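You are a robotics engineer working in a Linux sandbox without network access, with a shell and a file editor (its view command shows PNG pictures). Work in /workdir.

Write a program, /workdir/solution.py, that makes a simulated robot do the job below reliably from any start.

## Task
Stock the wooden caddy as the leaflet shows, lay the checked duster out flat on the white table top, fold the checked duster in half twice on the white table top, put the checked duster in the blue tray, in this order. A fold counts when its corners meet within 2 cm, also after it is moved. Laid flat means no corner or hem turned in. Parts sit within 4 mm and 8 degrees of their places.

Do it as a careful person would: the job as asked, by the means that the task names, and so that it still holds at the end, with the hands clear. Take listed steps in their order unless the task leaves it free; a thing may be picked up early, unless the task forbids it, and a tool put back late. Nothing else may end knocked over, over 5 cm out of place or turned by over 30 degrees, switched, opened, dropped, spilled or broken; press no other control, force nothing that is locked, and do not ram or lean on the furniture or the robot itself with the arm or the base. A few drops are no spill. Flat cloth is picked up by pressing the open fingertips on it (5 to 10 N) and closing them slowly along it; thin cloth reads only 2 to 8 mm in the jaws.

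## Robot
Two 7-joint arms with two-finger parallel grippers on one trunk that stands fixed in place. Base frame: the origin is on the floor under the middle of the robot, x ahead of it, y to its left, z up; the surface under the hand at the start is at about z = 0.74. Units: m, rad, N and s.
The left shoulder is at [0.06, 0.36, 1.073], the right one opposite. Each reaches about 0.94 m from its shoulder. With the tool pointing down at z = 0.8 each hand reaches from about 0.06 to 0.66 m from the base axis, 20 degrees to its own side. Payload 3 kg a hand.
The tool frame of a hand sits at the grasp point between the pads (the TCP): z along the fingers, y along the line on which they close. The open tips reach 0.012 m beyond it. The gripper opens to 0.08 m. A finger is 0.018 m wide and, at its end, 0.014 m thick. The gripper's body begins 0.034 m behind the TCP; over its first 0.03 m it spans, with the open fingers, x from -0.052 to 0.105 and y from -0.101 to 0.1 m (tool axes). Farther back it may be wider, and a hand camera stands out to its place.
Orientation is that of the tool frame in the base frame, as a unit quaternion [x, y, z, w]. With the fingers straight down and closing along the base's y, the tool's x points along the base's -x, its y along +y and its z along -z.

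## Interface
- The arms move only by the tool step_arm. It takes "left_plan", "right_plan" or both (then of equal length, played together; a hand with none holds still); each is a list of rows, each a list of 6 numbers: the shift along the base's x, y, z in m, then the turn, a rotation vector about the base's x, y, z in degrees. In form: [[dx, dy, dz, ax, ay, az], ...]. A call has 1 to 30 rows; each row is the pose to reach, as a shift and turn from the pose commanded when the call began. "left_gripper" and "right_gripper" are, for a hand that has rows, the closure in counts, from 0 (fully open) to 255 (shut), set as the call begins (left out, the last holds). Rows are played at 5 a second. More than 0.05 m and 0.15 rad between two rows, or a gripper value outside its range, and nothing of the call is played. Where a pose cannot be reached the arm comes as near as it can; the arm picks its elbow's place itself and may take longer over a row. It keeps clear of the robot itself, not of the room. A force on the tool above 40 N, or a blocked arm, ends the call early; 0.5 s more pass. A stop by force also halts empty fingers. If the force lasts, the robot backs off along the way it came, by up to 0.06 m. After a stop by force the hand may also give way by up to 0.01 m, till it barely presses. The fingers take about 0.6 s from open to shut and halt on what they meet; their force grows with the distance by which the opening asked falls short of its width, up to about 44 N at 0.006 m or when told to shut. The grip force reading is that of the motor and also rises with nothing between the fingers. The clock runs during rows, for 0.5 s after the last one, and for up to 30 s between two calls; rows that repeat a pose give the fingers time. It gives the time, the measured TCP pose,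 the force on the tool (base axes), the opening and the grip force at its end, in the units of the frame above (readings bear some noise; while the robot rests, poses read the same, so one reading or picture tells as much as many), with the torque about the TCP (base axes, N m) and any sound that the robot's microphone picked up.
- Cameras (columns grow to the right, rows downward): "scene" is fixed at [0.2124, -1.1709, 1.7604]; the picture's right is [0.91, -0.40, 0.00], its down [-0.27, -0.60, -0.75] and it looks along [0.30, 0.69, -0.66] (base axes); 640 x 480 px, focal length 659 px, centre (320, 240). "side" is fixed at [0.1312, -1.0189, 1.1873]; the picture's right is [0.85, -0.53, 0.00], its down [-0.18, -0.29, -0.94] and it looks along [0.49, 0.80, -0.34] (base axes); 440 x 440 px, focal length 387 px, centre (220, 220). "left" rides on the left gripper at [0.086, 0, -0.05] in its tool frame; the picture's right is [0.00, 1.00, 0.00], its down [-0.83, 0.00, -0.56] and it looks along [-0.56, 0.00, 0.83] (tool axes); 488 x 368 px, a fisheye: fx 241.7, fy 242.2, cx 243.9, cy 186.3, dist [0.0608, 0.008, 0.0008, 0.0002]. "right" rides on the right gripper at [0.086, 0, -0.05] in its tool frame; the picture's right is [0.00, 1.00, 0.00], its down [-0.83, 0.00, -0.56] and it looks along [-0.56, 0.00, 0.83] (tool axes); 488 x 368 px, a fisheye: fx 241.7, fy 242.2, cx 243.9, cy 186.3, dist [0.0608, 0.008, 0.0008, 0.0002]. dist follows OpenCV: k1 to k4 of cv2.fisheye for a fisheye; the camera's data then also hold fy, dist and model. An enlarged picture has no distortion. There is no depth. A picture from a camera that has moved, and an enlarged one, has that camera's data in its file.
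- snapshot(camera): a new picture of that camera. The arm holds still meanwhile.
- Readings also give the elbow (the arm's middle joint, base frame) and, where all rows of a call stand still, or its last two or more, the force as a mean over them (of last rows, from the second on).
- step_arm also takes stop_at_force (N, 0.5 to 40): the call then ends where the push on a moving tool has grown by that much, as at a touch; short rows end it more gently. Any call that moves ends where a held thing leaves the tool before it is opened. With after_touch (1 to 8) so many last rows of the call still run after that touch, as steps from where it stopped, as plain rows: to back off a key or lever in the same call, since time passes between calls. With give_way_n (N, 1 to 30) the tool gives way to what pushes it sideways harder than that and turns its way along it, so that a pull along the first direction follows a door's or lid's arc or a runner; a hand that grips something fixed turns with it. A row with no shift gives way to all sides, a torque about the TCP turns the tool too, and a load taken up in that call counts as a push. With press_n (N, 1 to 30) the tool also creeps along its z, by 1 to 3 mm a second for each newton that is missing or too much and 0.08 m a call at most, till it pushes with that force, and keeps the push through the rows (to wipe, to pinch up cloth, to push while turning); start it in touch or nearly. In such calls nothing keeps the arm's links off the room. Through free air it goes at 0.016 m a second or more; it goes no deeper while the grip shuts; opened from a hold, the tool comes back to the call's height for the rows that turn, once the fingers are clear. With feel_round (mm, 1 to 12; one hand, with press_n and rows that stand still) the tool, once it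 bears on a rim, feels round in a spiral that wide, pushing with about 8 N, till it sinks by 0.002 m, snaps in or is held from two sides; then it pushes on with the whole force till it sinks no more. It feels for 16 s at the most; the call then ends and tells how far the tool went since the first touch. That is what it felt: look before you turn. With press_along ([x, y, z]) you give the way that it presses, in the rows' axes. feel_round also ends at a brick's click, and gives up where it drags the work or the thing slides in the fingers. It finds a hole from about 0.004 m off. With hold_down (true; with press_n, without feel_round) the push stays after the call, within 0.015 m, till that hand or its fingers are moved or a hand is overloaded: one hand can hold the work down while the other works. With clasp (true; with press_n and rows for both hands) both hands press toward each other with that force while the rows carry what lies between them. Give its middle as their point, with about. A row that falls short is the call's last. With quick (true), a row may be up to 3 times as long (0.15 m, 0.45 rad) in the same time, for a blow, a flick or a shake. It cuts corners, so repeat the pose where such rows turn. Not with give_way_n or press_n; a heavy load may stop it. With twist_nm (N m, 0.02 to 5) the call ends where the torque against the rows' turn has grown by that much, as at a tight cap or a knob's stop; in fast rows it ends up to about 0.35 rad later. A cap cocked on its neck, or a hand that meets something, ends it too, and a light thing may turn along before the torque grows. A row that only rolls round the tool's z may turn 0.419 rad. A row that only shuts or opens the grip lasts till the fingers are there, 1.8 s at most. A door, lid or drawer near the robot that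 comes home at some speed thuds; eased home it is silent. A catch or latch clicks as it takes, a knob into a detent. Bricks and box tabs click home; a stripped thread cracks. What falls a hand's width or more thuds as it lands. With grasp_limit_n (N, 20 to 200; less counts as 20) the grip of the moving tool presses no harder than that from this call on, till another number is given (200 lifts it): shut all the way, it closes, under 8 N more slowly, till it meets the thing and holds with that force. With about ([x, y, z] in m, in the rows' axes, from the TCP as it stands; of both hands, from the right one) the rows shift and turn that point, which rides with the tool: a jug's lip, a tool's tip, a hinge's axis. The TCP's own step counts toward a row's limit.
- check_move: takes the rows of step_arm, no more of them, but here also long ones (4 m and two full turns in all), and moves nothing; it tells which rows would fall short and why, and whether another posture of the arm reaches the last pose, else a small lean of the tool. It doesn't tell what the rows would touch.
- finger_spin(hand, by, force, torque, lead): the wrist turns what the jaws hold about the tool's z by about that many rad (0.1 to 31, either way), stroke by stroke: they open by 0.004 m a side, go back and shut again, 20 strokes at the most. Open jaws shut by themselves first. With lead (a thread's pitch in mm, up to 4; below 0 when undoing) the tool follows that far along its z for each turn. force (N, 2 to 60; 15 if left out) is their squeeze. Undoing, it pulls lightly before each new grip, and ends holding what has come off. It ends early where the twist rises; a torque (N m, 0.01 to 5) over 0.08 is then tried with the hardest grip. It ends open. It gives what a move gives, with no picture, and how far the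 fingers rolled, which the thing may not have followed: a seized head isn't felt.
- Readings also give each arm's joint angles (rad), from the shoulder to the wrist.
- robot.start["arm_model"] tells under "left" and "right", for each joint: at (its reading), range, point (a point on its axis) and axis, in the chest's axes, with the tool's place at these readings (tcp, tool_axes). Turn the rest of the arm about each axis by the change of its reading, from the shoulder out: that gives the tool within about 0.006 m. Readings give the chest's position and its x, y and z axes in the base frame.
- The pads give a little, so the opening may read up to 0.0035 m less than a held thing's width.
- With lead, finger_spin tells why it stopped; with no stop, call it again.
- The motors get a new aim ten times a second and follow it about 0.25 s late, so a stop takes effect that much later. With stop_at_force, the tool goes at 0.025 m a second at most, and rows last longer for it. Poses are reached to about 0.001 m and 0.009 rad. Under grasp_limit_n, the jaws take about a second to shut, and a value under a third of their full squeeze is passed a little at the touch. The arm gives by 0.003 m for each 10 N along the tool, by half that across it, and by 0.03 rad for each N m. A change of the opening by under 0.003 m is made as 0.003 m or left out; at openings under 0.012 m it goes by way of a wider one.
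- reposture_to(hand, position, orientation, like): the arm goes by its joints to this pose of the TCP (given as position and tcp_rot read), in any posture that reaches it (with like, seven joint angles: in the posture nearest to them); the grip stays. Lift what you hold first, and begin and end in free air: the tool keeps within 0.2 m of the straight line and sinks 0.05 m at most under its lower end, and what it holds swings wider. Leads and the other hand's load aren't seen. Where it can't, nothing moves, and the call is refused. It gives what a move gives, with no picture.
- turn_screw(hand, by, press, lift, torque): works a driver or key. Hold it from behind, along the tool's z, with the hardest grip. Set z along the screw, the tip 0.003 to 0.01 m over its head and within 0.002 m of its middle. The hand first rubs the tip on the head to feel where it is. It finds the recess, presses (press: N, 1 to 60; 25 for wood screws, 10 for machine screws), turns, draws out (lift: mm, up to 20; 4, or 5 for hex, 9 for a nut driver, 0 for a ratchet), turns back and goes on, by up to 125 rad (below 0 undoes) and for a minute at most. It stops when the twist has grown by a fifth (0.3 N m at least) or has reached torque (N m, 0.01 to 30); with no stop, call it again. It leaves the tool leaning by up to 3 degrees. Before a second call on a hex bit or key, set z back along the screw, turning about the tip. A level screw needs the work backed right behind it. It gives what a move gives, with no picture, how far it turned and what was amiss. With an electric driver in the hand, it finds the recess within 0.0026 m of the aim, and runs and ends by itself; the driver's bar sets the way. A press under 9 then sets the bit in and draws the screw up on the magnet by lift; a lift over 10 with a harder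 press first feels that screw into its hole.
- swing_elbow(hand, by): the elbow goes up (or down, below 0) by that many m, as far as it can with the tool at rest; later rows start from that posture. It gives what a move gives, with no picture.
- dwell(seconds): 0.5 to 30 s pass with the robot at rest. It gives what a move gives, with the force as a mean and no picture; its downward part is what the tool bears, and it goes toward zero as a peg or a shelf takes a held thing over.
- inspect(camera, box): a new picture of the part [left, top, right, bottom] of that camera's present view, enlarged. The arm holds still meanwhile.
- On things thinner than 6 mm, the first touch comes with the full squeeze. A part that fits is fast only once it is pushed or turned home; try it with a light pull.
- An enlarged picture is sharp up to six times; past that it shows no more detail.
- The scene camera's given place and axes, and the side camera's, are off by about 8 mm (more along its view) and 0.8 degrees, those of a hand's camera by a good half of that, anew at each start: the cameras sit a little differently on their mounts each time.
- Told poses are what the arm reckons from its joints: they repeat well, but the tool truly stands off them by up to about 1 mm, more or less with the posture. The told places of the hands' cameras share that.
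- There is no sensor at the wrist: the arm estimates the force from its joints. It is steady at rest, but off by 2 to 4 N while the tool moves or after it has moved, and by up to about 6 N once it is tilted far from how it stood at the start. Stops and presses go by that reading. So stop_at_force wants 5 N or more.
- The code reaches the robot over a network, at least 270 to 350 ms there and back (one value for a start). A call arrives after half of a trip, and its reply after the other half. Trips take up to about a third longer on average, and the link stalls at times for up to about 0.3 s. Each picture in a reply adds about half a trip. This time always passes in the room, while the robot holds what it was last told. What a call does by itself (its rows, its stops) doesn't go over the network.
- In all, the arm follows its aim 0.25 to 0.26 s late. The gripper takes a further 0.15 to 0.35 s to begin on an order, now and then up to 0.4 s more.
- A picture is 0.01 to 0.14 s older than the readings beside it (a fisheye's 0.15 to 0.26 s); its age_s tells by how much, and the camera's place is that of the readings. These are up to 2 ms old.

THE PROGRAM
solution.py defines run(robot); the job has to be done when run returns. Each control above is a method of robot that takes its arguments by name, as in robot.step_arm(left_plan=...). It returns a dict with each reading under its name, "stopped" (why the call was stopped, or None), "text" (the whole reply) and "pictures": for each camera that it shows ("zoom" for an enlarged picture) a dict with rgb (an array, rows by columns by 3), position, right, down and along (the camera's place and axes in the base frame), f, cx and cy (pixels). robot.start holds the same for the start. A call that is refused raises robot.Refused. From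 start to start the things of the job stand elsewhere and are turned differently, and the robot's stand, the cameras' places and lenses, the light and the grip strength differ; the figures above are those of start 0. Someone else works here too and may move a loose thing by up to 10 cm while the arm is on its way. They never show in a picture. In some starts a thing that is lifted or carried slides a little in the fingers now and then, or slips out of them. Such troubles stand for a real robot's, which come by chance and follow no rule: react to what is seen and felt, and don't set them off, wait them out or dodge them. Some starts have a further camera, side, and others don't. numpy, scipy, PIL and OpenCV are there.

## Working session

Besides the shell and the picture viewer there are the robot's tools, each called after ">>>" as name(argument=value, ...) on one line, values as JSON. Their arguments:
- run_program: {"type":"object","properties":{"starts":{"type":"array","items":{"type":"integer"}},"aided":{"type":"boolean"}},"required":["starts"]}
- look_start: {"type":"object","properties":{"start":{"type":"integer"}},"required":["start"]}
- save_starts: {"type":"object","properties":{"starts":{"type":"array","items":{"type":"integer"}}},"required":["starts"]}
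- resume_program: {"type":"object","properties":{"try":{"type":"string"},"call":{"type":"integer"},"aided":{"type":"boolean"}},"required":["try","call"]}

Start 0 reads:
t: 0.0
left_position: [0.5303, 0.3218, 1.0488]
left_tcp_rot: [0.0, 1.0, 0.0, 0.0]
left_contact_force: [0.0, 0.0, 0.0]
left_wrist_torque: [0.0, 0.0, 0.0]
left_gripper_width: 0.08
left_grip_force: 0.1
left_joint angles: [0.012, -0.199, 0.068, 2.354, 0.016, 0.986, 0.07]
left_elbow: [0.078, 0.354, 1.399]
right_position: [0.649, -0.1986, 1.0779]
right_tcp_rot: [-0.001, 1.0, 0.0, 0.001]
right_contact_force: [0.0, 0.0, 0.0]
right_wrist_torque: [0.0, 0.0, 0.0]
right_gripper_width: 0.08
right_grip_force: 0.0
right_joint angles: [0.194, 0.183, 0.079, 1.815, -0.017, 1.143, 0.276]
right_elbow: [0.1949, -0.3271, 1.369]
chest position: [-0.0, 0.0001, 1.0731]
chest axes: [[1.0, 0.0005, 0.0], [-0.0005, 1.0, 0.0], [0.0, 0.0, 1.0]]
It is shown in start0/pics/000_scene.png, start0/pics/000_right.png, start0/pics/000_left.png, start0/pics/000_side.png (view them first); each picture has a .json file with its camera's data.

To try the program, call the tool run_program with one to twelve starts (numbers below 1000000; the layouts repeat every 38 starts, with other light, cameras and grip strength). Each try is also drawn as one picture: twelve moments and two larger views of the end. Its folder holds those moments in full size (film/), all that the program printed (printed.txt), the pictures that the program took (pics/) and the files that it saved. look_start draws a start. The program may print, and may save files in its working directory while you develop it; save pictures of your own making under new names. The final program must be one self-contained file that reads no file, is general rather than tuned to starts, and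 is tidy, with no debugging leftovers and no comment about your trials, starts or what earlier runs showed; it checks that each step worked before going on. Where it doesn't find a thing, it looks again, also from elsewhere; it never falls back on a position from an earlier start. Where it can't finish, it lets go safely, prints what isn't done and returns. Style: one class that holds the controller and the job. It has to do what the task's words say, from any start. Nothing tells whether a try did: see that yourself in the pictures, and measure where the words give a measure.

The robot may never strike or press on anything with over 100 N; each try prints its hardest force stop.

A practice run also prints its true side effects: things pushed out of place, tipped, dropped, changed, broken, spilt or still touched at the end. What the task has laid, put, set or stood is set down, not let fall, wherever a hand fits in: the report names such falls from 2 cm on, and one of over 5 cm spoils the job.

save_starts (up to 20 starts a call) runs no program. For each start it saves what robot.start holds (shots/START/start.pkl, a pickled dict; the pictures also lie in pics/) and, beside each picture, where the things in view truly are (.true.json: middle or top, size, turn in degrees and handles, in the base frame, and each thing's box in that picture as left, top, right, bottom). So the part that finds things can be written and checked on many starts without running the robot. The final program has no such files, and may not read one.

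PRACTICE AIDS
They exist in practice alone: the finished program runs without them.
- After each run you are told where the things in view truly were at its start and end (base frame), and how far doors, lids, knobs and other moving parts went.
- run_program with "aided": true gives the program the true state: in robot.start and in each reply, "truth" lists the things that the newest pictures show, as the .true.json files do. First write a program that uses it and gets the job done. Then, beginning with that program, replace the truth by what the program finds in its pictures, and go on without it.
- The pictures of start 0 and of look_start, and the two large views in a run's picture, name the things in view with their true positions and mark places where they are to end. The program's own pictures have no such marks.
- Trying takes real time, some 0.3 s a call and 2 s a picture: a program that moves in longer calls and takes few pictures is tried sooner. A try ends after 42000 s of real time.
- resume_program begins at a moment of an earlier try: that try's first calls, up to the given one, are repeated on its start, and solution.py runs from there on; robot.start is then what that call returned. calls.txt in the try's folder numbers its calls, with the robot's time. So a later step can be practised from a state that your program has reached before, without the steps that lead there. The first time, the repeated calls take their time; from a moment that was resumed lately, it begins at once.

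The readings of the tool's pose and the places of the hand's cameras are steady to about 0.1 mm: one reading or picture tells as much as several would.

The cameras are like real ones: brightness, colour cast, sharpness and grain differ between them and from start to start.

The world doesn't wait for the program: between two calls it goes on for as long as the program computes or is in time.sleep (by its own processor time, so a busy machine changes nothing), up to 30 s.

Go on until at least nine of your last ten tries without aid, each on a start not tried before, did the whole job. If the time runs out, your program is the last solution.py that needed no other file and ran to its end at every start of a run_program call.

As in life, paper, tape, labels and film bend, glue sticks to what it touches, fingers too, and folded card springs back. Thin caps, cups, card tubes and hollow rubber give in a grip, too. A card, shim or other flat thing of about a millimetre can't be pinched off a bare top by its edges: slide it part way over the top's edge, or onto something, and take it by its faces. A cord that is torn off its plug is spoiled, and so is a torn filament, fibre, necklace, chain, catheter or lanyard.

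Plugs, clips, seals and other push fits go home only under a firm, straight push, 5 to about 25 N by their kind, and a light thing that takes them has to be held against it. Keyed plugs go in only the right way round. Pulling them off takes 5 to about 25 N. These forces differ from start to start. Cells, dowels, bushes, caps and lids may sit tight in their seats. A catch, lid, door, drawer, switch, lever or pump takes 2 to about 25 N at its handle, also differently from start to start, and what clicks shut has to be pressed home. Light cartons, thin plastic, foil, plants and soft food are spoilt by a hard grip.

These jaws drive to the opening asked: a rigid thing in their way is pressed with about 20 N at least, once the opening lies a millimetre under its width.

```bash
cd /workdir; ls -laR . | head -60; cat start0/pics/*.json; nproc; free -g; python3 -V; pip list 2>/dev/null
```

```text
.:
total 16
drwxr-xr-x  4 agent agent 4096 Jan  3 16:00 .
drwxr-xr-x 22 root  root  4096 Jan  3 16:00 ..
drwxr-xr-x  2 agent agent 4096 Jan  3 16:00 pics
drwxr-xr-x  3 agent agent 4096 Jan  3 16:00 start0

./pics:
total 8
drwxr-xr-x 2 agent agent 4096 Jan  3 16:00 .
drwxr-xr-x 4 agent agent 4096 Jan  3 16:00 ..

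./start0:
total 12
drwxr-xr-x 3 agent agent 4096 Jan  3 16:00 .
drwxr-xr-x 4 agent agent 4096 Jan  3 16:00 ..
drwxr-xr-x 2 agent agent 4096 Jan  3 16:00 pics

./start0/pics:
total 1364
drwxr-xr-x 2 agent agent   4096 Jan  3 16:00 .
drwxr-xr-x 3 agent agent   4096 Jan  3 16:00 ..
-rw-r--r-- 1 agent agent    269 Jan  1  1970 000_left.json
-rw-r--r-- 1 agent agent 290885 Jan  1  1970 000_left.png
-rw-r--r-- 1 agent agent    270 Jan  1  1970 000_right.json
-rw-r--r-- 1 agent agent 284667 Jan  1  1970 000_right.png
-rw-r--r-- 1 agent agent    199 Jan  1  1970 000_scene.json
-rw-r--r-- 1 agent agent 489648 Jan  1  1970 000_scene.png
-rw-r--r-- 1 agent agent    199 Jan  1  1970 000_side.json
-rw-r--r-- 1 agent agent 295119 Jan  1  1970 000_side.png
{"position": [0.4437, 0.3213, 1.1004], "right": [0.0002, 1.0, 0.0002], "down": [0.8274, -0.0003, 0.5616], "along": [0.5616, 0.0002, -0.8275], "f": 241.7, "cx": 243.9, "cy": 186.3, "fy": 242.2, "dist": [0.0608, 0.008, 0.0008, 0.0002], "model": "fisheye", "age_s": 0.204}{"position": [0.5633, -0.1986, 1.1279], "right": [-0.0018, 1.0, -0.0009], "down": [0.8261, 0.002, 0.5635], "along": [0.5635, 0.0003, -0.8261], "f": 241.7, "cx": 243.9, "cy": 186.3, "fy": 242.2, "dist": [0.0608, 0.008, 0.0008, 0.0002], "model": "fisheye", "age_s": 0.226}{"position": [0.2124, -1.1709, 1.7604], "right": [0.9149, -0.4037, 0.0], "down": [-0.2669, -0.6048, -0.7503], "along": [0.3029, 0.6864, -0.6611], "f": 659.4, "cx": 320.0, "cy": 240.0, "age_s": 0.093}{"position": [0.1312, -1.0189, 1.1873], "right": [0.8509, -0.5254, 0.0], "down": [-0.1777, -0.2877, -0.9411], "along": [0.4944, 0.8007, -0.3381], "f": 386.7, "cx": 220.0, "cy": 220.0, "age_s": 0.094}2
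               total        used        free      shared  buff/cache   available
Mem:               3           0           3           0           0           3
Swap:              0           0           0
Python 3.13.15
```

View /workdir/start0/pics/000_scene.png

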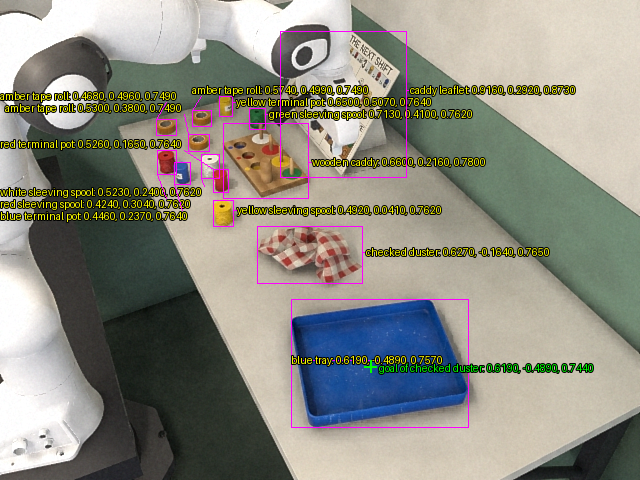

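View /workdir/start0/pics/000_right.png

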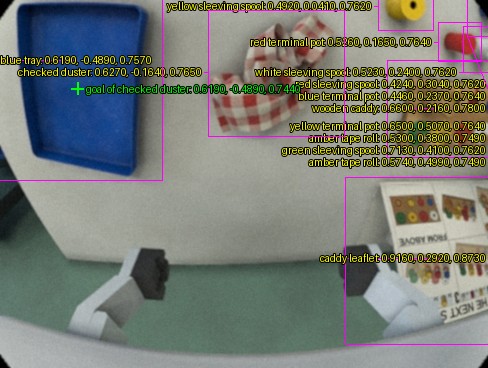

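View /workdir/start0/pics/000_left.png

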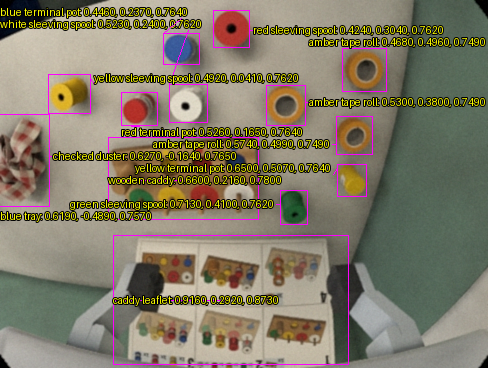

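View /workdir/start0/pics/000_side.png

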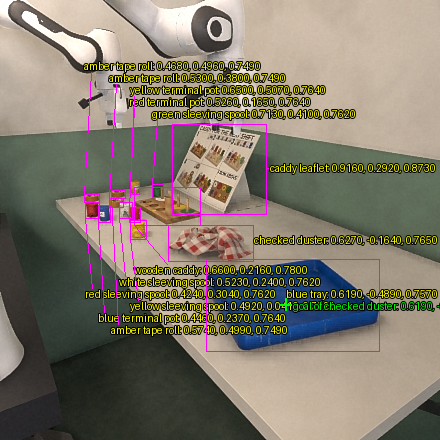

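>>> save_starts(starts=[0,1,2,3,4,5,6,7,8,9,10,11,12,13,14,15,16,17,18,19])

```text
shots/0: start.pkl, pics/000_scene.true.json, pics/000_right.true.json, pics/000_left.true.json, pics/000_side.true.json
shots/1: start.pkl, pics/000_scene.true.json, pics/000_right.true.json, pics/000_left.true.json, pics/000_side.true.json
shots/2: start.pkl, pics/000_scene.true.json, pics/000_right.true.json, pics/000_left.true.json, pics/000_side.true.json
shots/3: start.pkl, pics/000_scene.true.json, pics/000_right.true.json, pics/000_left.true.json, pics/000_side.true.json
shots/4: start.pkl, pics/000_scene.true.json, pics/000_right.true.json, pics/000_left.true.json, pics/000_side.true.json
shots/5: start.pkl, pics/000_scene.true.json, pics/000_right.true.json, pics/000_left.true.json, pics/000_side.true.json
shots/6: start.pkl, pics/000_scene.true.json, pics/000_right.true.json, pics/000_left.true.json, pics/000_side.true.json
shots/7: start.pkl, pics/000_scene.true.json, pics/000_right.true.json, pics/000_left.true.json, pics/000_side.true.json
shots/8: start.pkl, pics/000_scene.true.json, pics/000_right.true.json, pics/000_left.true.json, pics/000_side.true.json
shots/9: start.pkl, pics/000_scene.true.json, pics/000_right.true.json, pics/000_left.true.json, pics/000_side.true.json
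shots/10: start.pkl, pics/000_scene.true.json, pics/000_right.true.json, pics/000_left.true.json, pics/000_side.true.json
shots/11: start.pkl, pics/000_scene.true.json, pics/000_right.true.json, pics/000_left.true.json, pics/000_side.true.json
shots/12: start.pkl, pics/000_scene.true.json, pics/000_right.true.json, pics/000_left.true.json, pics/000_side.true.json
shots/13: start.pkl, pics/000_scene.true.json, pics/000_right.true.json, pics/000_left.true.json, pics/000_side.true.json
shots/14: start.pkl, pics/000_scene.true.json, pics/000_right.true.json, pics/000_left.true.json, pics/000_side.true.json
shots/15: start.pkl, pics/000_scene.true.json, pics/000_right.true.json, pics/000_left.true.json, pics/000_side.true.json
shots/16: start.pkl, pics/000_scene.true.json, pics/000_right.true.json, pics/000_left.true.json, pics/000_side.true.json
shots/17: start.pkl, pics/000_scene.true.json, pics/000_right.true.json, pics/000_left.true.json, pics/000_side.true.json
shots/18: start.pkl, pics/000_scene.true.json, pics/000_right.true.json, pics/000_left.true.json, pics/000_side.true.json
shots/19: start.pkl, pics/000_scene.true.json, pics/000_right.true.json, pics/000_left.true.json, pics/000_side.true.json
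```

```bash
cd /workdir; python3 -c "
import numpy, scipy, cv2, PIL
print(numpy.__version__, scipy.__version__, cv2.__version__, PIL.__version__)
import importlib
for m in ['matplotlib','sklearn','skimage','torch','mujoco','numba']:
    try:
        importlib.import_module(m); print(m,'ok')
    except Exception as e: print(m,'no')
"; ls -R shots | head -30; which gcc g++ cc
```

```text
2.3.5 1.16.1 4.12.0 12.3.0
matplotlib no
sklearn no
skimage no
torch no
mujoco ok
numba no
shots:
0
1
10
11
12
13
14
15
16
17
18
19
2
3
4
5
6
7
8
9

shots/0:
pics
start.pkl

shots/0/pics:
000_left.json
000_left.png
000_left.true.jsonwhich: no gcc in (/usr/local/sbin:/usr/local/bin:/usr/sbin:/usr/bin:/sbin:/bin)
which: no g++ in (/usr/local/sbin:/usr/local/bin:/usr/sbin:/usr/bin:/sbin:/bin)
which: no cc in (/usr/local/sbin:/usr/local/bin:/usr/sbin:/usr/bin:/sbin:/bin)
```

```bash
cd /workdir; cat shots/0/pics/000_scene.true.json; echo; python3 -c "
import pickle
d=pickle.load(open('shots/0/start.pkl','rb'))
for k,v in d.items():
    if k=='pictures':
        for c,p in v.items(): print(c,{a:(b.shape if hasattr(b,'shape') and a=='rgb' else b) for a,b in p.items()})
    else: print(k,repr(v))
"
```

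```text
{"time_s": 0.0, "things": [{"name": "wooden caddy", "centre": [0.66, 0.216, 0.78], "size": [0.252, 0.132, 0.08], "yaw": -86.0, "tilt": 0, "foot_top_z": [0.74, 0.82], "box": [223, 123, 308, 198]}, {"name": "white sleeving spool", "centre": [0.523, 0.24, 0.762], "size": [0.044, 0.042, 0.044], "yaw": -17.0, "tilt": 0, "foot_top_z": [0.74, 0.784], "box": [201, 154, 219, 178]}, {"name": "red sleeving spool", "centre": [0.424, 0.304, 0.762], "size": [0.044, 0.042, 0.044], "yaw": -158.0, "tilt": 0, "foot_top_z": [0.74, 0.784], "box": [157, 150, 176, 174]}, {"name": "yellow sleeving spool", "centre": [0.492, 0.041, 0.762], "size": [0.044, 0.042, 0.044], "yaw": -63.0, "tilt": 0, "foot_top_z": [0.74, 0.784], "box": [213, 200, 233, 226]}, {"name": "green sleeving spool", "centre": [0.713, 0.41, 0.762], "size": [0.044, 0.042, 0.044], "yaw": 6.0, "tilt": 0, "foot_top_z": [0.74, 0.784], "box": [249, 108, 265, 129]}, {"name": "blue terminal pot", "centre": [0.446, 0.237, 0.764], "size": [0.036, 0.036, 0.048], "yaw": -117.0, "tilt": 0, "foot_top_z": [0.74, 0.788], "box": [174, 162, 190, 184]}, {"name": "red terminal pot", "centre": [0.526, 0.165, 0.764], "size": [0.036, 0.036, 0.048], "yaw": -179.0, "tilt": 0, "foot_top_z": [0.74, 0.788], "box": [213, 169, 228, 192]}, {"name": "yellow terminal pot", "centre": [0.65, 0.507, 0.764], "size": [0.036, 0.036, 0.048], "yaw": 78.0, "tilt": 0, "foot_top_z": [0.74, 0.788], "box": [219, 96, 232, 116]}, {"name": "amber tape roll", "centre": [0.53, 0.38, 0.749], "size": [0.054, 0.054, 0.019], "yaw": -110.0, "tilt": 0, "foot_top_z": [0.74, 0.759], "box": [188, 134, 209, 151]}, {"name": "amber tape roll", "centre": [0.468, 0.496, 0.749], "size": [0.054, 0.054, 0.019], "yaw": 65.0, "tilt": 0, "foot_top_z": [0.74, 0.759], "box": [156, 119, 176,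 135]}, {"name": "amber tape roll", "centre": [0.574, 0.499, 0.749], "size": [0.054, 0.054, 0.019], "yaw": 162.0, "tilt": 0, "foot_top_z": [0.74, 0.759], "box": [192, 110, 211, 126]}, {"name": "checked duster", "centre": [0.627, -0.164, 0.765], "corners": [[0.72, -0.239, 0.741], [0.549, -0.064, 0.743], [0.524, -0.099, 0.748], [0.636, -0.257, 0.745]], "top_z": 0.811, "own_corners": [[0.549, -0.064, 0.743], [0.617, -0.151, 0.741], [0.72, -0.239, 0.741], [0.623, -0.098, 0.775]], "lies_open": 0.17, "box": [257, 226, 362, 283]}, {"name": "white table top", "top": [0.723, -0.097, 0.74], "size": [1.345, 0.68], "yaw": -88.0}, {"name": "tray", "top": [0.619, -0.489, 0.744], "size": [0.229, 0.284], "yaw": -104.0}, {"name": "blue tray", "centre": [0.619, -0.489, 0.757], "size": [0.235, 0.29, 0.035], "yaw": -104.0, "tilt": 0, "foot_top_z": [0.74, 0.775], "box": [291, 299, 468, 427]}, {"name": "caddy leaflet", "centre": [0.916, 0.292, 0.873], "size": [0.42, 0.193, 0.265], "yaw": -89.0, "tilt": 0, "foot_top_z": [0.74, 1.005], "box": [280, 31, 406, 177]}]}
stopped None
text 't: 0.0\nleft_position: [0.5303, 0.3218, 1.0488]\nleft_tcp_rot: [0.0, 1.0, 0.0, 0.0]\nleft_contact_force: [0.0, 0.0, 0.0]\nleft_wrist_torque: [0.0, 0.0, 0.0]\nleft_gripper_width: 0.08\nleft_grip_force: 0.1\nleft_joint angles: [0.012, -0.199, 0.068, 2.354, 0.016, 0.986, 0.07]\nleft_elbow: [0.078, 0.354, 1.399]\nright_position: [0.649, -0.1986, 1.0779]\nright_tcp_rot: [-0.001, 1.0, 0.0, 0.001]\nright_contact_force: [0.0, 0.0, 0.0]\nright_wrist_torque: [0.0, 0.0, 0.0]\nright_gripper_width: 0.08\nright_grip_force: 0.0\nright_joint angles: [0.194, 0.183, 0.079, 1.815, -0.017, 1.143, 0.276]\nright_elbow: [0.1949, -0.3271, 1.369]\nchest position: [-0.0, 0.0001, 1.0731]\nchest axes: [[1.0, 0.0005, 0.0], [-0.0005, 1.0, 0.0],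 [0.0, 0.0, 1.0]]'
t 0.0
left_position [0.5303, 0.3218, 1.0488]
left_tcp_rot [0.0, 1.0, 0.0, 0.0]
left_contact_force [0.0, 0.0, 0.0]
left_wrist_torque [0.0, 0.0, 0.0]
left_gripper_width 0.08
left_grip_force 0.1
left_joint angles [0.012, -0.199, 0.068, 2.354, 0.016, 0.986, 0.07]
left_elbow [0.078, 0.354, 1.399]
right_position [0.649, -0.1986, 1.0779]
right_tcp_rot [-0.001, 1.0, 0.0, 0.001]
right_contact_force [0.0, 0.0, 0.0]
right_wrist_torque [0.0, 0.0, 0.0]
right_gripper_width 0.08
right_grip_force 0.0
right_joint angles [0.194, 0.183, 0.079, 1.815, -0.017, 1.143, 0.276]
right_elbow [0.1949, -0.3271, 1.369]
chest position [-0.0, 0.0001, 1.0731]
chest axes [[1.0, 0.0005, 0.0], [-0.0005, 1.0, 0.0], [0.0, 0.0, 1.0]]
scene {'position': array([ 0.2124, -1.1709,  1.7604]), 'right': array([ 0.9149, -0.4037,  0.    ]), 'down': array([-0.2669, -0.6048, -0.7503]), 'along': array([ 0.3029,  0.6864, -0.6611]), 'f': 659.4, 'cx': 320.0, 'cy': 240.0, 'age_s': 0.093, 'rgb': (480, 640, 3)}
right {'position': array([ 0.5633, -0.1986,  1.1279]), 'right': array([-1.8e-03,  1.0e+00, -9.0e-04]), 'down': array([0.8261, 0.002 , 0.5635]), 'along': array([ 5.635e-01,  3.000e-04, -8.261e-01]), 'f': 241.7, 'cx': 243.9, 'cy': 186.3, 'fy': 242.2, 'dist': array([0.0608, 0.008 , 0.0008, 0.0002]), 'model': 'fisheye', 'age_s': 0.226, 'rgb': (368, 488, 3)}
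left {'position': array([0.4437, 0.3213, 1.1004]), 'right': array([2.e-04, 1.e+00, 2.e-04]), 'down': array([ 8.274e-01, -3.000e-04,  5.616e-01]), 'along': array([ 5.616e-01,  2.000e-04, -8.275e-01]), 'f': 241.7, 'cx': 243.9, 'cy': 186.3, 'fy': 242.2, 'dist': array([0.0608, 0.008 , 0.0008, 0.0002]), 'model': 'fisheye', 'age_s': 0.204, 'rgb': (368, 488, 3)}
side {'position': array([ 0.1312, -1.0189,  1.1873]), 'right': array([ 0.8509, -0.5254,  0.    ]), 'down': array([-0.1777, -0.2877, -0.9411]), 'along': array([ 0.4944,  0.8007, -0.3381]), 'f': 386.7, 'cx': 220.0, 'cy': 220.0, 'age_s': 0.094, 'rgb': (440, 440, 3)}
arm_model {'left': {'at': [0.01169, -0.19879, 0.06807, 2.3541, 0.01571, 0.98681, 0.06981], 'range': [[-2.86234, 2.86234], [-1.72788, 1.72788], [-2.86234, 2.86234], [0.10472, 3.03687], [-2.86234, 2.86234], [-0.57596, 3.12414], [-3.64774, 2.07694]], 'point': [[0.06, 0.36, 0.0], [0.06, 0.36, 0.0], [-0.0024, 0.3607, 0.3098], [0.0782, 0.3542, 0.326], [0.4429, 0.3274, 0.1828], [0.4429, 0.3274, 0.1828], [0.5307, 0.3213, 0.0758]], 'axis': [[0.0, 0.0, -1.0], [0.0117, 0.9999, 0.0], [0.1975, -0.0023, -0.9803], [0.0784, 0.9968, 0.0134], [-0.8318, 0.0579, 0.5521], [0.0697, 0.9976, 0.0003], [0.0008, -0.0004, 1.0]], 'slides': [False, False, False, False, False, False, False], 'tcp': [0.5306, 0.3214, -0.0242], 'tool_axes': [[-1.0, 0.0, 0.0008], [0.0, 1.0, 0.0004], [-0.0008, 0.0004, -1.0]]}, 'right': {'at': [0.19356, 0.18378, 0.07906, 1.81444, -0.01728, 1.14232, 0.27646], 'range': [[-2.86234, 2.86234], [-1.72788, 1.72788], [-2.86234, 2.86234], [0.10472, 3.03687], [-2.86234, 2.86234], [-0.57596, 3.12414], [-3.64774, 2.07694]], 'point': [[0.06, -0.36, 0.0], [0.06, -0.36, 0.0], [0.1167, -0.3489, 0.3107], [0.1948, -0.3269, 0.2956], [0.5641, -0.2229, 0.2117], [0.5641, -0.2229, 0.2117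], [0.6489, -0.1988, 0.1049]], 'axis': [[0.0, 0.0, 1.0], [-0.1924, 0.9813, 0.0], [0.1794, 0.0352, 0.9832], [-0.268, 0.9633, 0.0144], [0.8753, 0.2497, -0.414], [-0.2749, 0.9615, -0.0012], [0.0018, -0.0008, -1.0]], 'slides': [False, False, False, False, False, False, False], 'tcp': [0.6491, -0.1989, 0.0049], 'tool_axes': [[-1.0, -0.0021, -0.0018], [-0.0021, 1.0, -0.0008], [0.0018, -0.0008, -1.0]]}}
```

>>> save_starts(starts=[20,21,22,23,24,25,26,27,28,29,30,31,32,33,34,35,36,37])

```text
shots/20: start.pkl, pics/000_scene.true.json, pics/000_right.true.json, pics/000_left.true.json, pics/000_side.true.json
shots/21: start.pkl, pics/000_scene.true.json, pics/000_right.true.json, pics/000_left.true.json, pics/000_side.true.json
shots/22: start.pkl, pics/000_scene.true.json, pics/000_right.true.json, pics/000_left.true.json, pics/000_side.true.json
shots/23: start.pkl, pics/000_scene.true.json, pics/000_right.true.json, pics/000_left.true.json, pics/000_side.true.json
shots/24: start.pkl, pics/000_scene.true.json, pics/000_right.true.json, pics/000_left.true.json, pics/000_side.true.json
shots/25: start.pkl, pics/000_scene.true.json, pics/000_right.true.json, pics/000_left.true.json, pics/000_side.true.json
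shots/26: start.pkl, pics/000_scene.true.json, pics/000_right.true.json, pics/000_left.true.json, pics/000_side.true.json
shots/27: start.pkl, pics/000_scene.true.json, pics/000_right.true.json, pics/000_left.true.json, pics/000_side.true.json
shots/28: start.pkl, pics/000_scene.true.json, pics/000_right.true.json, pics/000_left.true.json, pics/000_side.true.json
shots/29: start.pkl, pics/000_scene.true.json, pics/000_right.true.json, pics/000_left.true.json, pics/000_side.true.json
shots/30: start.pkl, pics/000_scene.true.json, pics/000_right.true.json, pics/000_left.true.json, pics/000_side.true.json
shots/31: start.pkl, pics/000_scene.true.json, pics/000_right.true.json, pics/000_left.true.json, pics/000_side.true.json
shots/32: start.pkl, pics/000_scene.true.json, pics/000_right.true.json, pics/000_left.true.json, pics/000_side.true.json
shots/33: start.pkl, pics/000_scene.true.json, pics/000_right.true.json, pics/000_left.true.json, pics/000_side.true.json
shots/34: start.pkl, pics/000_scene.true.json, pics/000_right.true.json, pics/000_left.true.json, pics/000_side.true.json
shots/35: start.pkl, pics/000_scene.true.json, pics/000_right.true.json, pics/000_left.true.json, pics/000_side.true.json
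shots/36: start.pkl, pics/000_scene.true.json, pics/000_right.true.json, pics/000_left.true.json, pics/000_side.true.json
shots/37: start.pkl, pics/000_scene.true.json, pics/000_right.true.json, pics/000_left.true.json, pics/000_side.true.json
```

```bash
cd /workdir; mkdir -p tools view; cat > tools/mont.py <<'E'
import pickle,numpy as np,cv2,sys
from PIL import Image
def load(s): return pickle.load(open(f'/workdir/shots/{s}/start.pkl','rb'))
def grid(ims,cols,path,labels=None):
    h=max(i.shape[0] for i in ims); w=max(i.shape[1] for i in ims)
    rows=(len(ims)+cols-1)//cols
    out=np.zeros((rows*h,cols*w,3),np.uint8)
    for k,i in enumerate(ims):
        i=np.ascontiguousarray(i)
        if i.ndim==2: i=np.dstack([i]*3)
        i=i.astype(np.uint8).copy()
        if labels: cv2.putText(i,str(labels[k]),(4,16),0,0.55,(255,0,255),2)
        out[k//cols*h:k//cols*h+i.shape[0],k%cols*w:k%cols*w+i.shape[1]]=i
    Image.fromarray(out).save(path)
E
python3 -c "
import sys; sys.path.insert(0,'tools')
from mont import *
grid([load(s)['pictures']['scene']['rgb'] for s in range(9)],3,'view/a.png',list(range(9)))
grid([load(s)['pictures']['left']['rgb'][::-1,::-1] for s in range(9)],3,'view/b.png',list(range(9)))
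import json
for s in range(38):
    d=load(s)
    T={}
    for c in d['pictures']:
        for t in json.load(open(f'shots/{s}/pics/000_{c}.true.json'))['things']:
            T[(t['name'],tuple(t.get('centre',t.get('top'))))]=t
    g=lambda n:[t for k,t in T.items() if k[0]==n]
    print(s,list(d['pictures']),len(T),[ (n[:7],g(n)[0].get('centre',g(n)[0].get('top')),g(n)[0].get('yaw')) for n in ['wooden caddy','checked duster','blue tray','caddy leaflet','white table top'] if g(n)],g('white table top')[0]['size'],np.round(d['pictures']['scene']['position'],2))
"
```

```text
0 ['scene', 'right', 'left', 'side'] 16 [('wooden ', [0.66, 0.216, 0.78], -86.0), ('checked', [0.627, -0.164, 0.765], None), ('blue tr', [0.619, -0.489, 0.757], -104.0), ('caddy l', [0.916, 0.292, 0.873], -89.0), ('white t', [0.723, -0.097, 0.74], -88.0)] [1.345, 0.68] [ 0.21 -1.17  1.76]
1 ['scene', 'right', 'left', 'side'] 14 [('wooden ', [0.748, 0.236, 0.78], 76.0), ('checked', [0.687, -0.141, 0.766], None), ('white t', [0.73, -0.124, 0.74], -100.0)] [1.345, 0.68] [ 0.65 -1.28  1.75]
2 ['scene', 'right', 'left', 'side'] 14 [('wooden ', [0.654, 0.505, 0.78], -78.0), ('checked', [0.682, 0.139, 0.765], None), ('white t', [0.785, 0.116, 0.74], -78.0)] [1.345, 0.68] [ 1.08 -0.37  1.76]
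3 ['scene', 'right', 'left', 'side'] 15 [('wooden ', [0.77, 0.295, 0.78], -77.0), ('checked', [0.78, -0.117, 0.768], None), ('blue tr', [0.686, -0.467, 0.757], -56.0), ('white t', [0.8, -0.071, 0.74], -86.0)] [1.345, 0.68] [ 0.96 -0.88  1.56]
4 ['scene', 'right', 'left', 'side'] 14 [('wooden ', [0.71, 0.28, 0.78], -77.0), ('checked', [0.678, -0.125, 0.765], None), ('white t', [0.77, -0.078, 0.74], -88.0)] [1.345, 0.68] [ 0.48 -1.01  1.54]
5 ['scene', 'right', 'left', 'side'] 14 [('wooden ', [0.595, 0.379, 0.78], -82.0), ('checked', [0.554, -0.072, 0.763], None), ('white t', [0.704, -0.002, 0.74], -83.0)] [1.345, 0.68] [ 0.89 -0.53  1.85]
6 ['scene', 'right', 'left', 'side'] 15 [('wooden ', [0.797, 0.242, 0.78], -114.0), ('checked', [0.609, -0.221, 0.764], None), ('blue tr', [0.527, -0.472, 0.757], -91.0), ('white t', [0.724, -0.159, 0.74], -101.0)] [1.345, 0.68] [ 0.63 -1.24  1.69]
7 ['scene', 'right', 'left', 'side'] 14 [('wooden ', [0.658, 0.233, 0.78], -88.0), ('checked', [0.657, -0.17, 0.767], None), ('white t', [0.709, -0.137, 0.74], -92.0)] [1.345, 0.68] [ 0.   -1.56  1.88]
8 ['scene', 'right', 'left', 'side'] 14 [('wooden ', [0.833, 0.377, 0.78], -88.0), ('checked', [0.68, -0.085, 0.766], None), ('white t', [0.829, -0.048, 0.74], -93.0)] [1.345, 0.68] [ 0.99 -0.62  1.87]
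9 ['scene', 'right', 'left', 'side'] 14 [('wooden ', [0.754, 0.421, 0.78], -100.0), ('checked', [0.671, -0.024, 0.767], None), ('white t', [0.734, 0.011, 0.74], -100.0)] [1.345, 0.68] [ 0.74 -0.87  1.57]
10 ['scene', 'right', 'left', 'side'] 14 [('wooden ', [0.83, -0.1, 0.78], -134.0), ('checked', [0.615, -0.437, 0.766], None), ('white t', [0.64, -0.465, 0.74], -123.0)] [1.345, 0.68] [-0.18 -0.96  1.6 ]
11 ['scene', 'right', 'left', 'side'] 14 [('wooden ', [0.779, 0.224, 0.78], -102.0), ('checked', [0.679, -0.175, 0.759], None), ('white t', [0.756, -0.18, 0.74], -101.0)] [1.345, 0.68] [ 0.77 -1.02  1.52]
12 ['scene', 'right', 'left', 'side'] 15 [('wooden ', [0.767, 0.23, 0.78], -104.0), ('checked', [0.664, -0.113, 0.77], None), ('blue tr', [0.536, -0.368, 0.757], -91.0), ('white t', [0.724, -0.112, 0.74], -98.0)] [1.345, 0.68] [ 0.25 -0.8   1.46]
13 ['scene', 'right', 'left', 'side'] 14 [('wooden ', [0.644, 0.473, 0.78], -74.0), ('checked', [0.613, 0.029, 0.768], None), ('white t', [0.726, 0.092, 0.74], -77.0)] [1.345, 0.68] [ 1.07 -0.62  1.55]
14 ['scene', 'right', 'left', 'side'] 14 [('wooden ', [0.781, 0.224, 0.78], -101.0), ('checked', [0.631, -0.223, 0.764], None), ('white t', [0.693, -0.188, 0.74], -103.0)] [1.345, 0.68] [-0.07 -0.83  1.6 ]
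15 ['scene', 'right', 'left', 'side'] 14 [('wooden ', [0.777, 0.278, 0.78], -88.0), ('checked', [0.746, -0.091, 0.768], None), ('white t', [0.798, -0.04, 0.74], -93.0)] [1.345, 0.68] [ 0.72 -0.72  2.07]
16 ['scene', 'right', 'left', 'side'] 15 [('wooden ', [0.713, 0.239, 0.78], 77.0), ('checked', [0.519, -0.216, 0.765], None), ('blue tr', [0.477, -0.5, 0.757], -106.0), ('white t', [0.661, -0.183, 0.74], -104.0)] [1.345, 0.68] [ 0.5  -1.26  2.29]
17 ['scene', 'right', 'left', 'side'] 15 [('wooden ', [0.697, 0.322, 0.78], -75.0), ('checked', [0.59, -0.042, 0.768], None), ('blue tr', [0.727, -0.382, 0.757], -104.0), ('white t', [0.746, -0.029, 0.74], -85.0)] [1.345, 0.68] [ 0.15 -0.79  1.49]
18 ['scene', 'right', 'left', 'side'] 15 [('wooden ', [0.582, 0.304, 0.78], 89.0), ('checked', [0.598, 0.062, 0.766], None), ('caddy l', [0.829, 0.429, 0.873], -92.0), ('white t', [0.669, 0.032, 0.74], -86.0)] [1.345, 0.68] [0.65 0.56 2.29]
19 ['scene', 'right', 'left', 'side'] 14 [('wooden ', [0.649, 0.294, 0.78], -70.0), ('checked', [0.697, 0.031, 0.766], None), ('white t', [0.752, 0.035, 0.74], -78.0)] [1.345, 0.68] [ 1.   -0.53  1.8 ]
20 ['scene', 'right', 'left', 'side'] 14 [('wooden ', [0.609, 0.328, 0.78], -82.0), ('checked', [0.544, -0.079, 0.766], None), ('white t', [0.669, -0.027, 0.74], -87.0)] [1.345, 0.68] [ 0.88 -0.52  1.71]
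21 ['scene', 'right', 'left', 'side'] 14 [('wooden ', [0.695, 0.33, 0.78], 84.0), ('checked', [0.625, -0.117, 0.766], None), ('white t', [0.744, -0.028, 0.74], -93.0)] [1.345, 0.68] [ 0.91 -0.62  1.76]
22 ['scene', 'right', 'left', 'side'] 14 [('wooden ', [0.819, 0.299, 0.78], -91.0), ('checked', [0.755, -0.139, 0.759], None), ('white t', [0.768, -0.101, 0.74], -96.0)] [1.345, 0.68] [ 0.78 -0.79  1.72]
23 ['scene', 'right', 'left', 'side'] 15 [('wooden ', [0.681, 0.187, 0.78], 78.0), ('checked', [0.612, -0.214, 0.765], None), ('caddy l', [0.885, 0.146, 0.873], -94.0), ('white t', [0.641, -0.15, 0.74], -97.0)] [1.345, 0.68] [ 0.27 -0.9   1.67]
24 ['scene', 'right', 'left', 'side'] 15 [('wooden ', [0.745, 0.238, 0.78], -104.0), ('checked', [0.607, -0.167, 0.765], None), ('blue tr', [0.58, -0.446, 0.757], -89.0), ('white t', [0.66, -0.17, 0.74], -101.0)] [1.345, 0.68] [ 0.77 -0.84  1.59]
25 ['scene', 'right', 'left', 'side'] 14 [('wooden ', [0.764, 0.286, 0.78], -102.0), ('checked', [0.567, -0.226, 0.768], None), ('white t', [0.705, -0.161, 0.74], -105.0)] [1.345, 0.68] [-0.08 -0.02  1.5 ]
26 ['scene', 'right', 'left', 'side'] 15 [('wooden ', [0.782, 0.559, 0.78], -95.0), ('checked', [0.609, 0.156, 0.765], None), ('blue tr', [0.595, -0.086, 0.757], -105.0), ('white t', [0.718, 0.175, 0.74], -97.0)] [1.345, 0.68] [ 0.33 -0.5   1.5 ]
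27 ['scene', 'right', 'left', 'side'] 15 [('wooden ', [0.587, 0.651, 0.78], -92.0), ('checked', [0.618, 0.264, 0.769], None), ('blue tr', [0.76, -0.068, 0.757], -99.0), ('white t', [0.713, 0.261, 0.74], -78.0)] [1.345, 0.68] [ 0.98 -0.54  1.52]
28 ['scene', 'right', 'left', 'side'] 15 [('wooden ', [0.797, 0.234, 0.78], -95.0), ('checked', [0.736, -0.156, 0.763], None), ('blue tr', [0.627, -0.416, 0.757], -85.0), ('white t', [0.798, -0.106, 0.74], -94.0)] [1.345, 0.68] [ 0.95 -0.68  1.66]
29 ['scene', 'right', 'left', 'side'] 15 [('wooden ', [0.654, 0.132, 0.78], 63.0), ('checked', [0.574, -0.249, 0.767], None), ('caddy l', [0.9, 0.234, 0.873], -95.0), ('white t', [0.661, -0.172, 0.74], -94.0)] [1.345, 0.68] [ 0.73 -0.64  1.82]
30 ['scene', 'right', 'left', 'side'] 16 [('wooden ', [0.712, 0.196, 0.78], -99.0), ('checked', [0.575, -0.242, 0.77], None), ('blue tr', [0.597, -0.512, 0.757], -129.0), ('caddy l', [0.968, 0.2, 0.873], -101.0), ('white t', [0.694, -0.214, 0.74], -99.0)] [1.345, 0.68] [ 0.71 -0.77  1.79]
31 ['scene', 'right', 'left', 'side'] 16 [('wooden ', [0.656, 0.221, 0.78], -89.0), ('checked', [0.552, -0.142, 0.773], None), ('blue tr', [0.491, -0.487, 0.757], -104.0), ('caddy l', [0.905, 0.186, 0.873], -91.0), ('white t', [0.656, -0.132, 0.74], -95.0)] [1.345, 0.68] [ 0.08 -0.87  1.52]
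32 ['scene', 'right', 'left', 'side'] 15 [('wooden ', [0.64, 0.45, 0.78], -86.0), ('checked', [0.659, 0.006, 0.766], None), ('blue tr', [0.687, -0.297, 0.757], -104.0), ('white t', [0.743, 0.008, 0.74], -86.0)] [1.345, 0.68] [ 0.88 -0.56  1.73]
33 ['scene', 'right', 'left', 'side'] 15 [('wooden ', [0.8, 0.222, 0.78], -91.0), ('checked', [0.768, -0.082, 0.769], None), ('blue tr', [0.704, -0.358, 0.757], -84.0), ('white t', [0.829, -0.072, 0.74], -90.0)] [1.345, 0.68] [ 1.05 -0.74  1.47]
34 ['scene', 'right', 'left', 'side'] 14 [('wooden ', [0.583, 0.498, 0.78], -84.0), ('checked', [0.631, 0.011, 0.766], None), ('white t', [0.691, 0.121, 0.74], -77.0)] [1.345, 0.68] [ 0.58 -0.99  1.92]
35 ['scene', 'right', 'left', 'side'] 15 [('wooden ', [0.653, 0.343, 0.78], 107.0), ('checked', [0.681, -0.048, 0.768], None), ('caddy l', [0.851, 0.487, 0.873], -69.0), ('white t', [0.752, 0.06, 0.74], -78.0)] [1.345, 0.68] [ 0.42 -1.06  1.83]
36 ['scene', 'right', 'left', 'side'] 15 [('wooden ', [0.524, 0.586, 0.78], -80.0), ('checked', [0.538, 0.12, 0.77], None), ('blue tr', [0.62, -0.163, 0.757], -103.0), ('white t', [0.663, 0.178, 0.74], -78.0)] [1.345, 0.68] [ 0.86 -0.62  1.49]
37 ['scene', 'right', 'left', 'side'] 15 [('wooden ', [0.785, 0.135, 0.78], -91.0), ('checked', [0.714, -0.112, 0.77], None), ('caddy l', [0.989, 0.278, 0.873], -84.0), ('white t', [0.781, -0.125, 0.74], -90.0)] [1.345, 0.68] [ 0.32 -0.94  1.6 ]
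```

View /workdir/view/a.png

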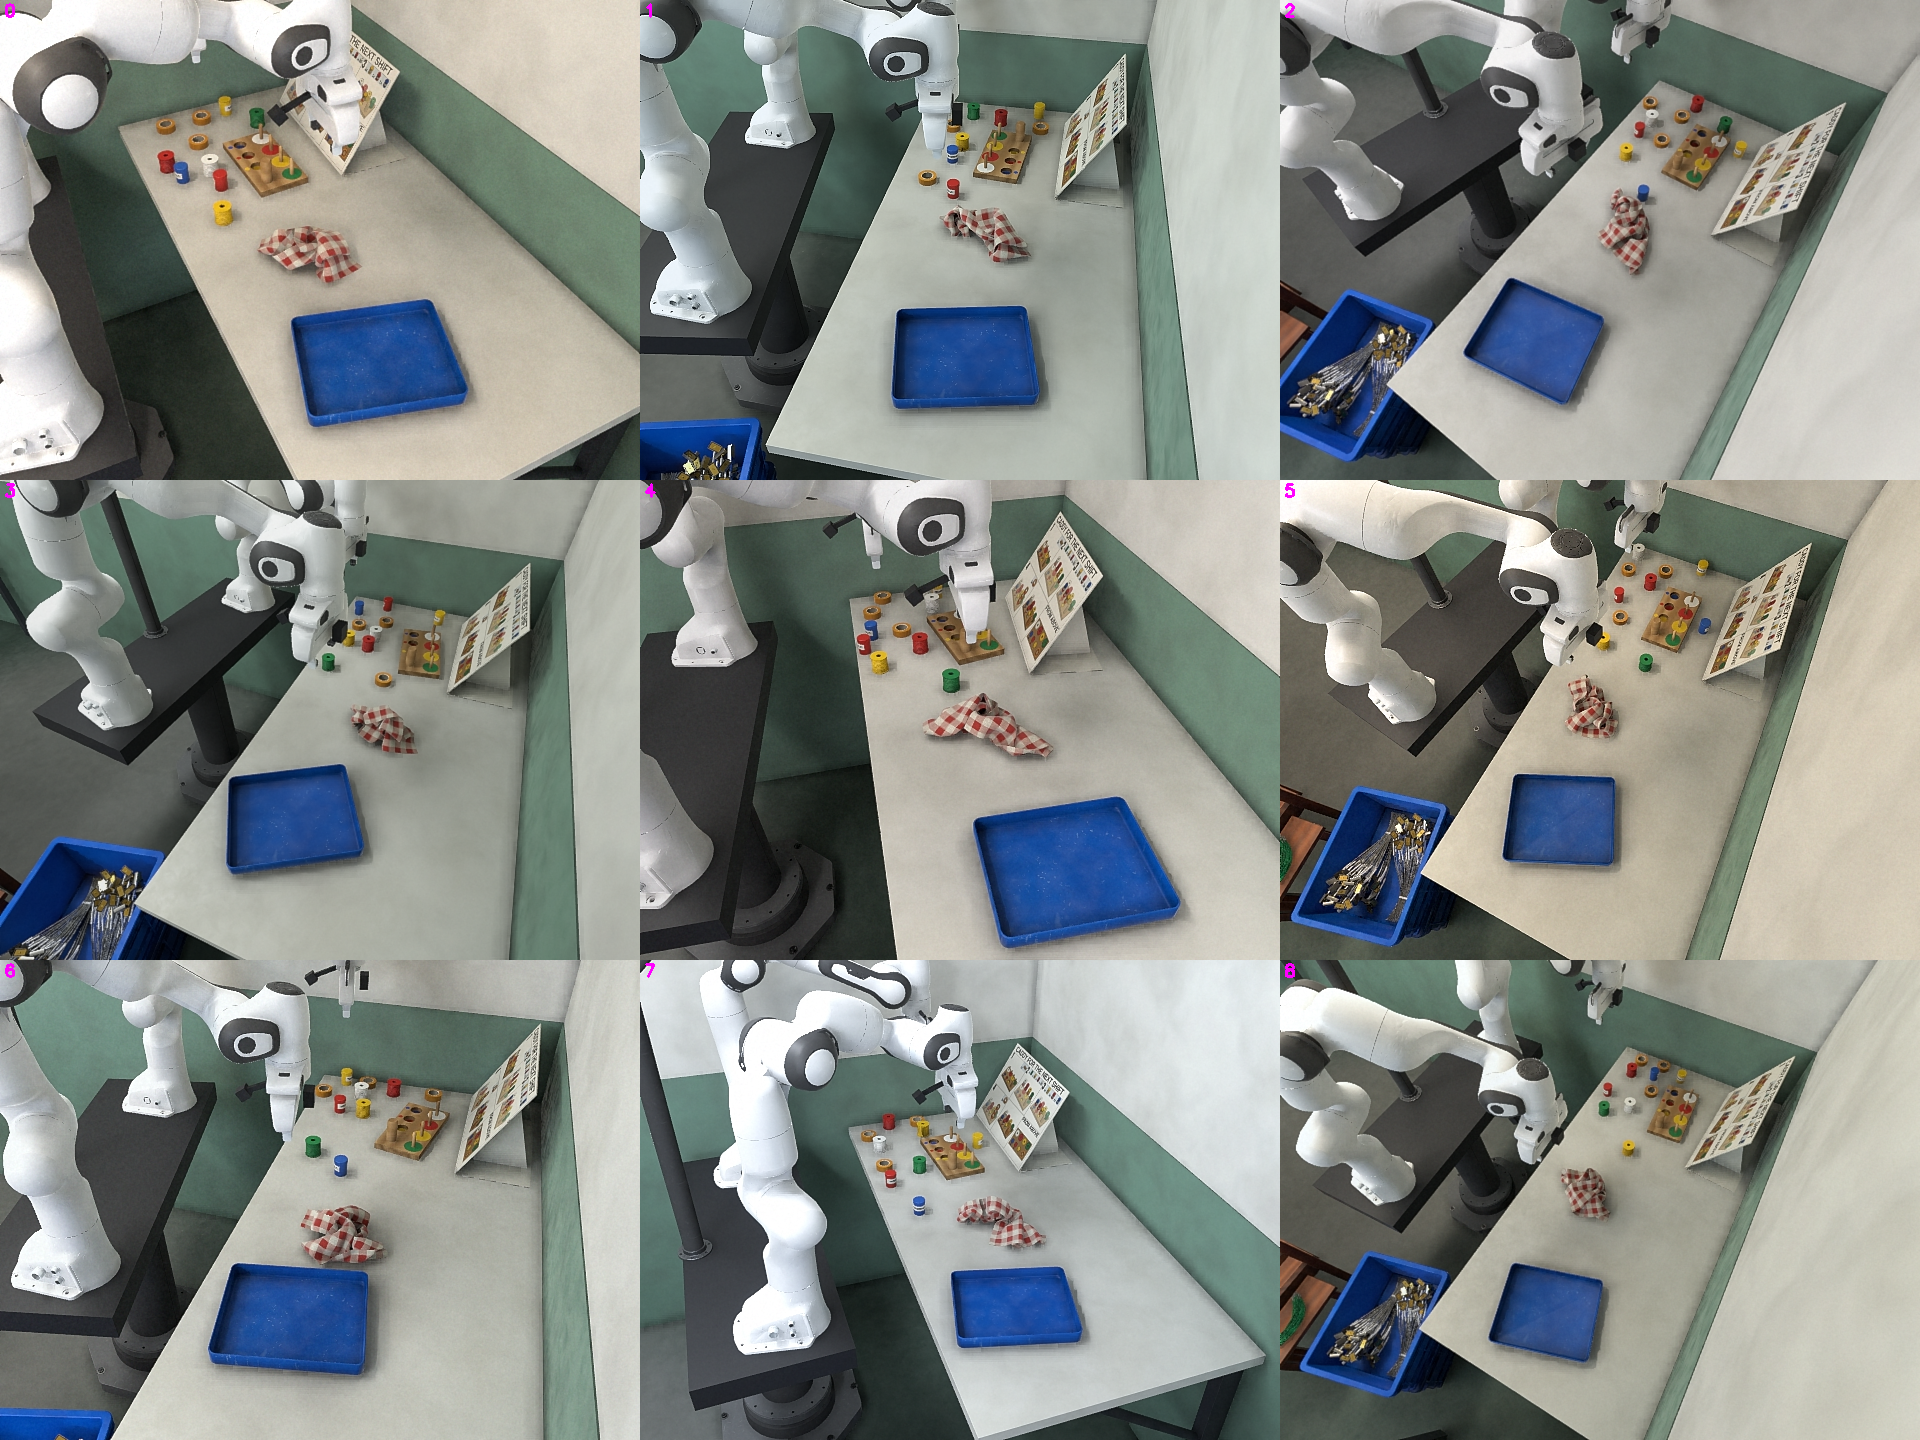

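View /workdir/view/b.png

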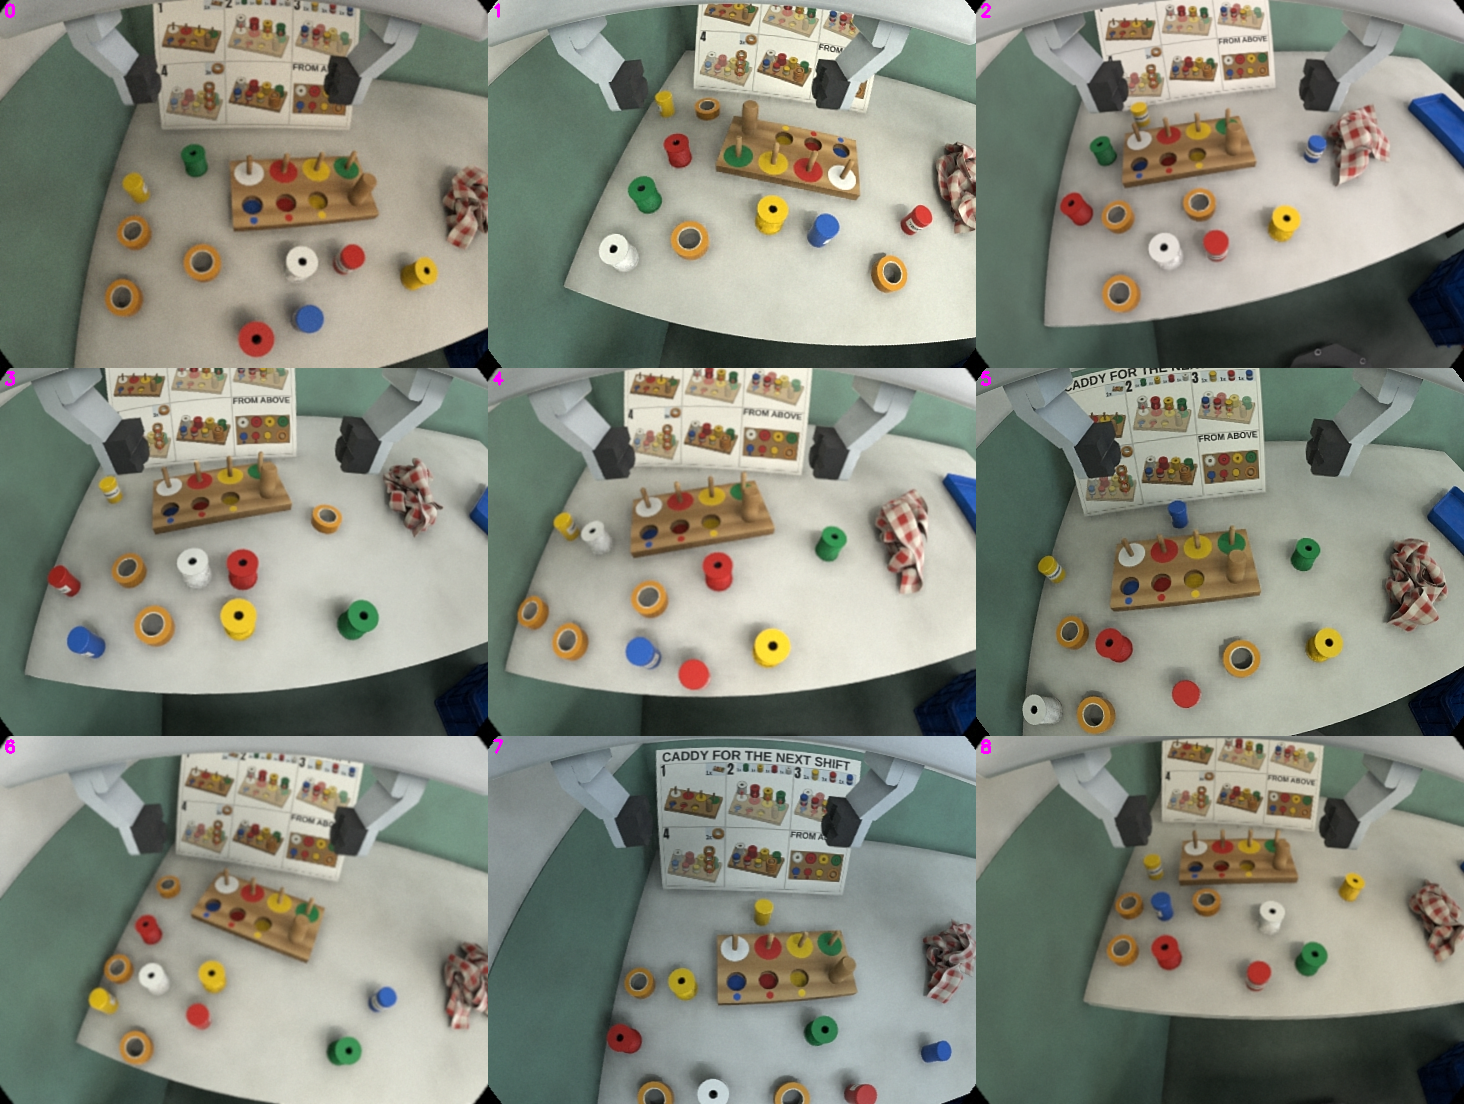

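```bash
cd /workdir; cat > solution.py <<'E'
import numpy as np, time
from scipy.spatial.transform import Rotation as Rot
def run(robot):
    st=robot.start
    print([k for k in st])
    print(st.get('truth'))
    def mv(hand,p,R,last):
        p0=np.array(last[hand+'_position']); R0=Rot.from_quat(last[hand+'_tcp_rot'])
        d=np.array(p)-p0; rv=(R*R0.inv()).as_rotvec()
        n=int(max(np.linalg.norm(d)/0.045,np.linalg.norm(rv)/0.14))+1
        rows=[list(d*k/n)+list(np.degrees(rv*k/n)) for k in range(1,n+1)]
        t=time.time()
        r=robot.step_arm(**{hand+'_plan':rows})
        print(r['text'],list(r['pictures']),time.time()-t)
        return r
    D=Rot.from_quat([0,1,0,0])
    r=mv('left',[0.62,0.29,1.0],Rot.from_euler('y',-25,degrees=True)*D,st)
    r=robot.snapshot(camera='left'); print(r['text'],r.keys())
    z=robot.inspect(camera='left',box=[130,60,360,300]); print(z['text'],{k:(v if k!='rgb' else v.shape) for k,v in z['pictures']['zoom'].items()})
    z=robot.inspect(camera='side',box=[160,110,280,230]); print(z['text'],{k:(v if k!='rgb' else v.shape) for k,v in z['pictures']['zoom'].items()})
    r=mv('left',[0.66,0.216,0.92],D,r)
    z=robot.inspect(camera='left',box=[100,20,390,220])
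    r=mv('right',[0.68,-0.164,0.95],D,r)
    z=robot.inspect(camera='right',box=[100,0,390,220])
    z=robot.inspect(camera='scene',box=[250,200,370,300])
E
```

```text
(no output)
```

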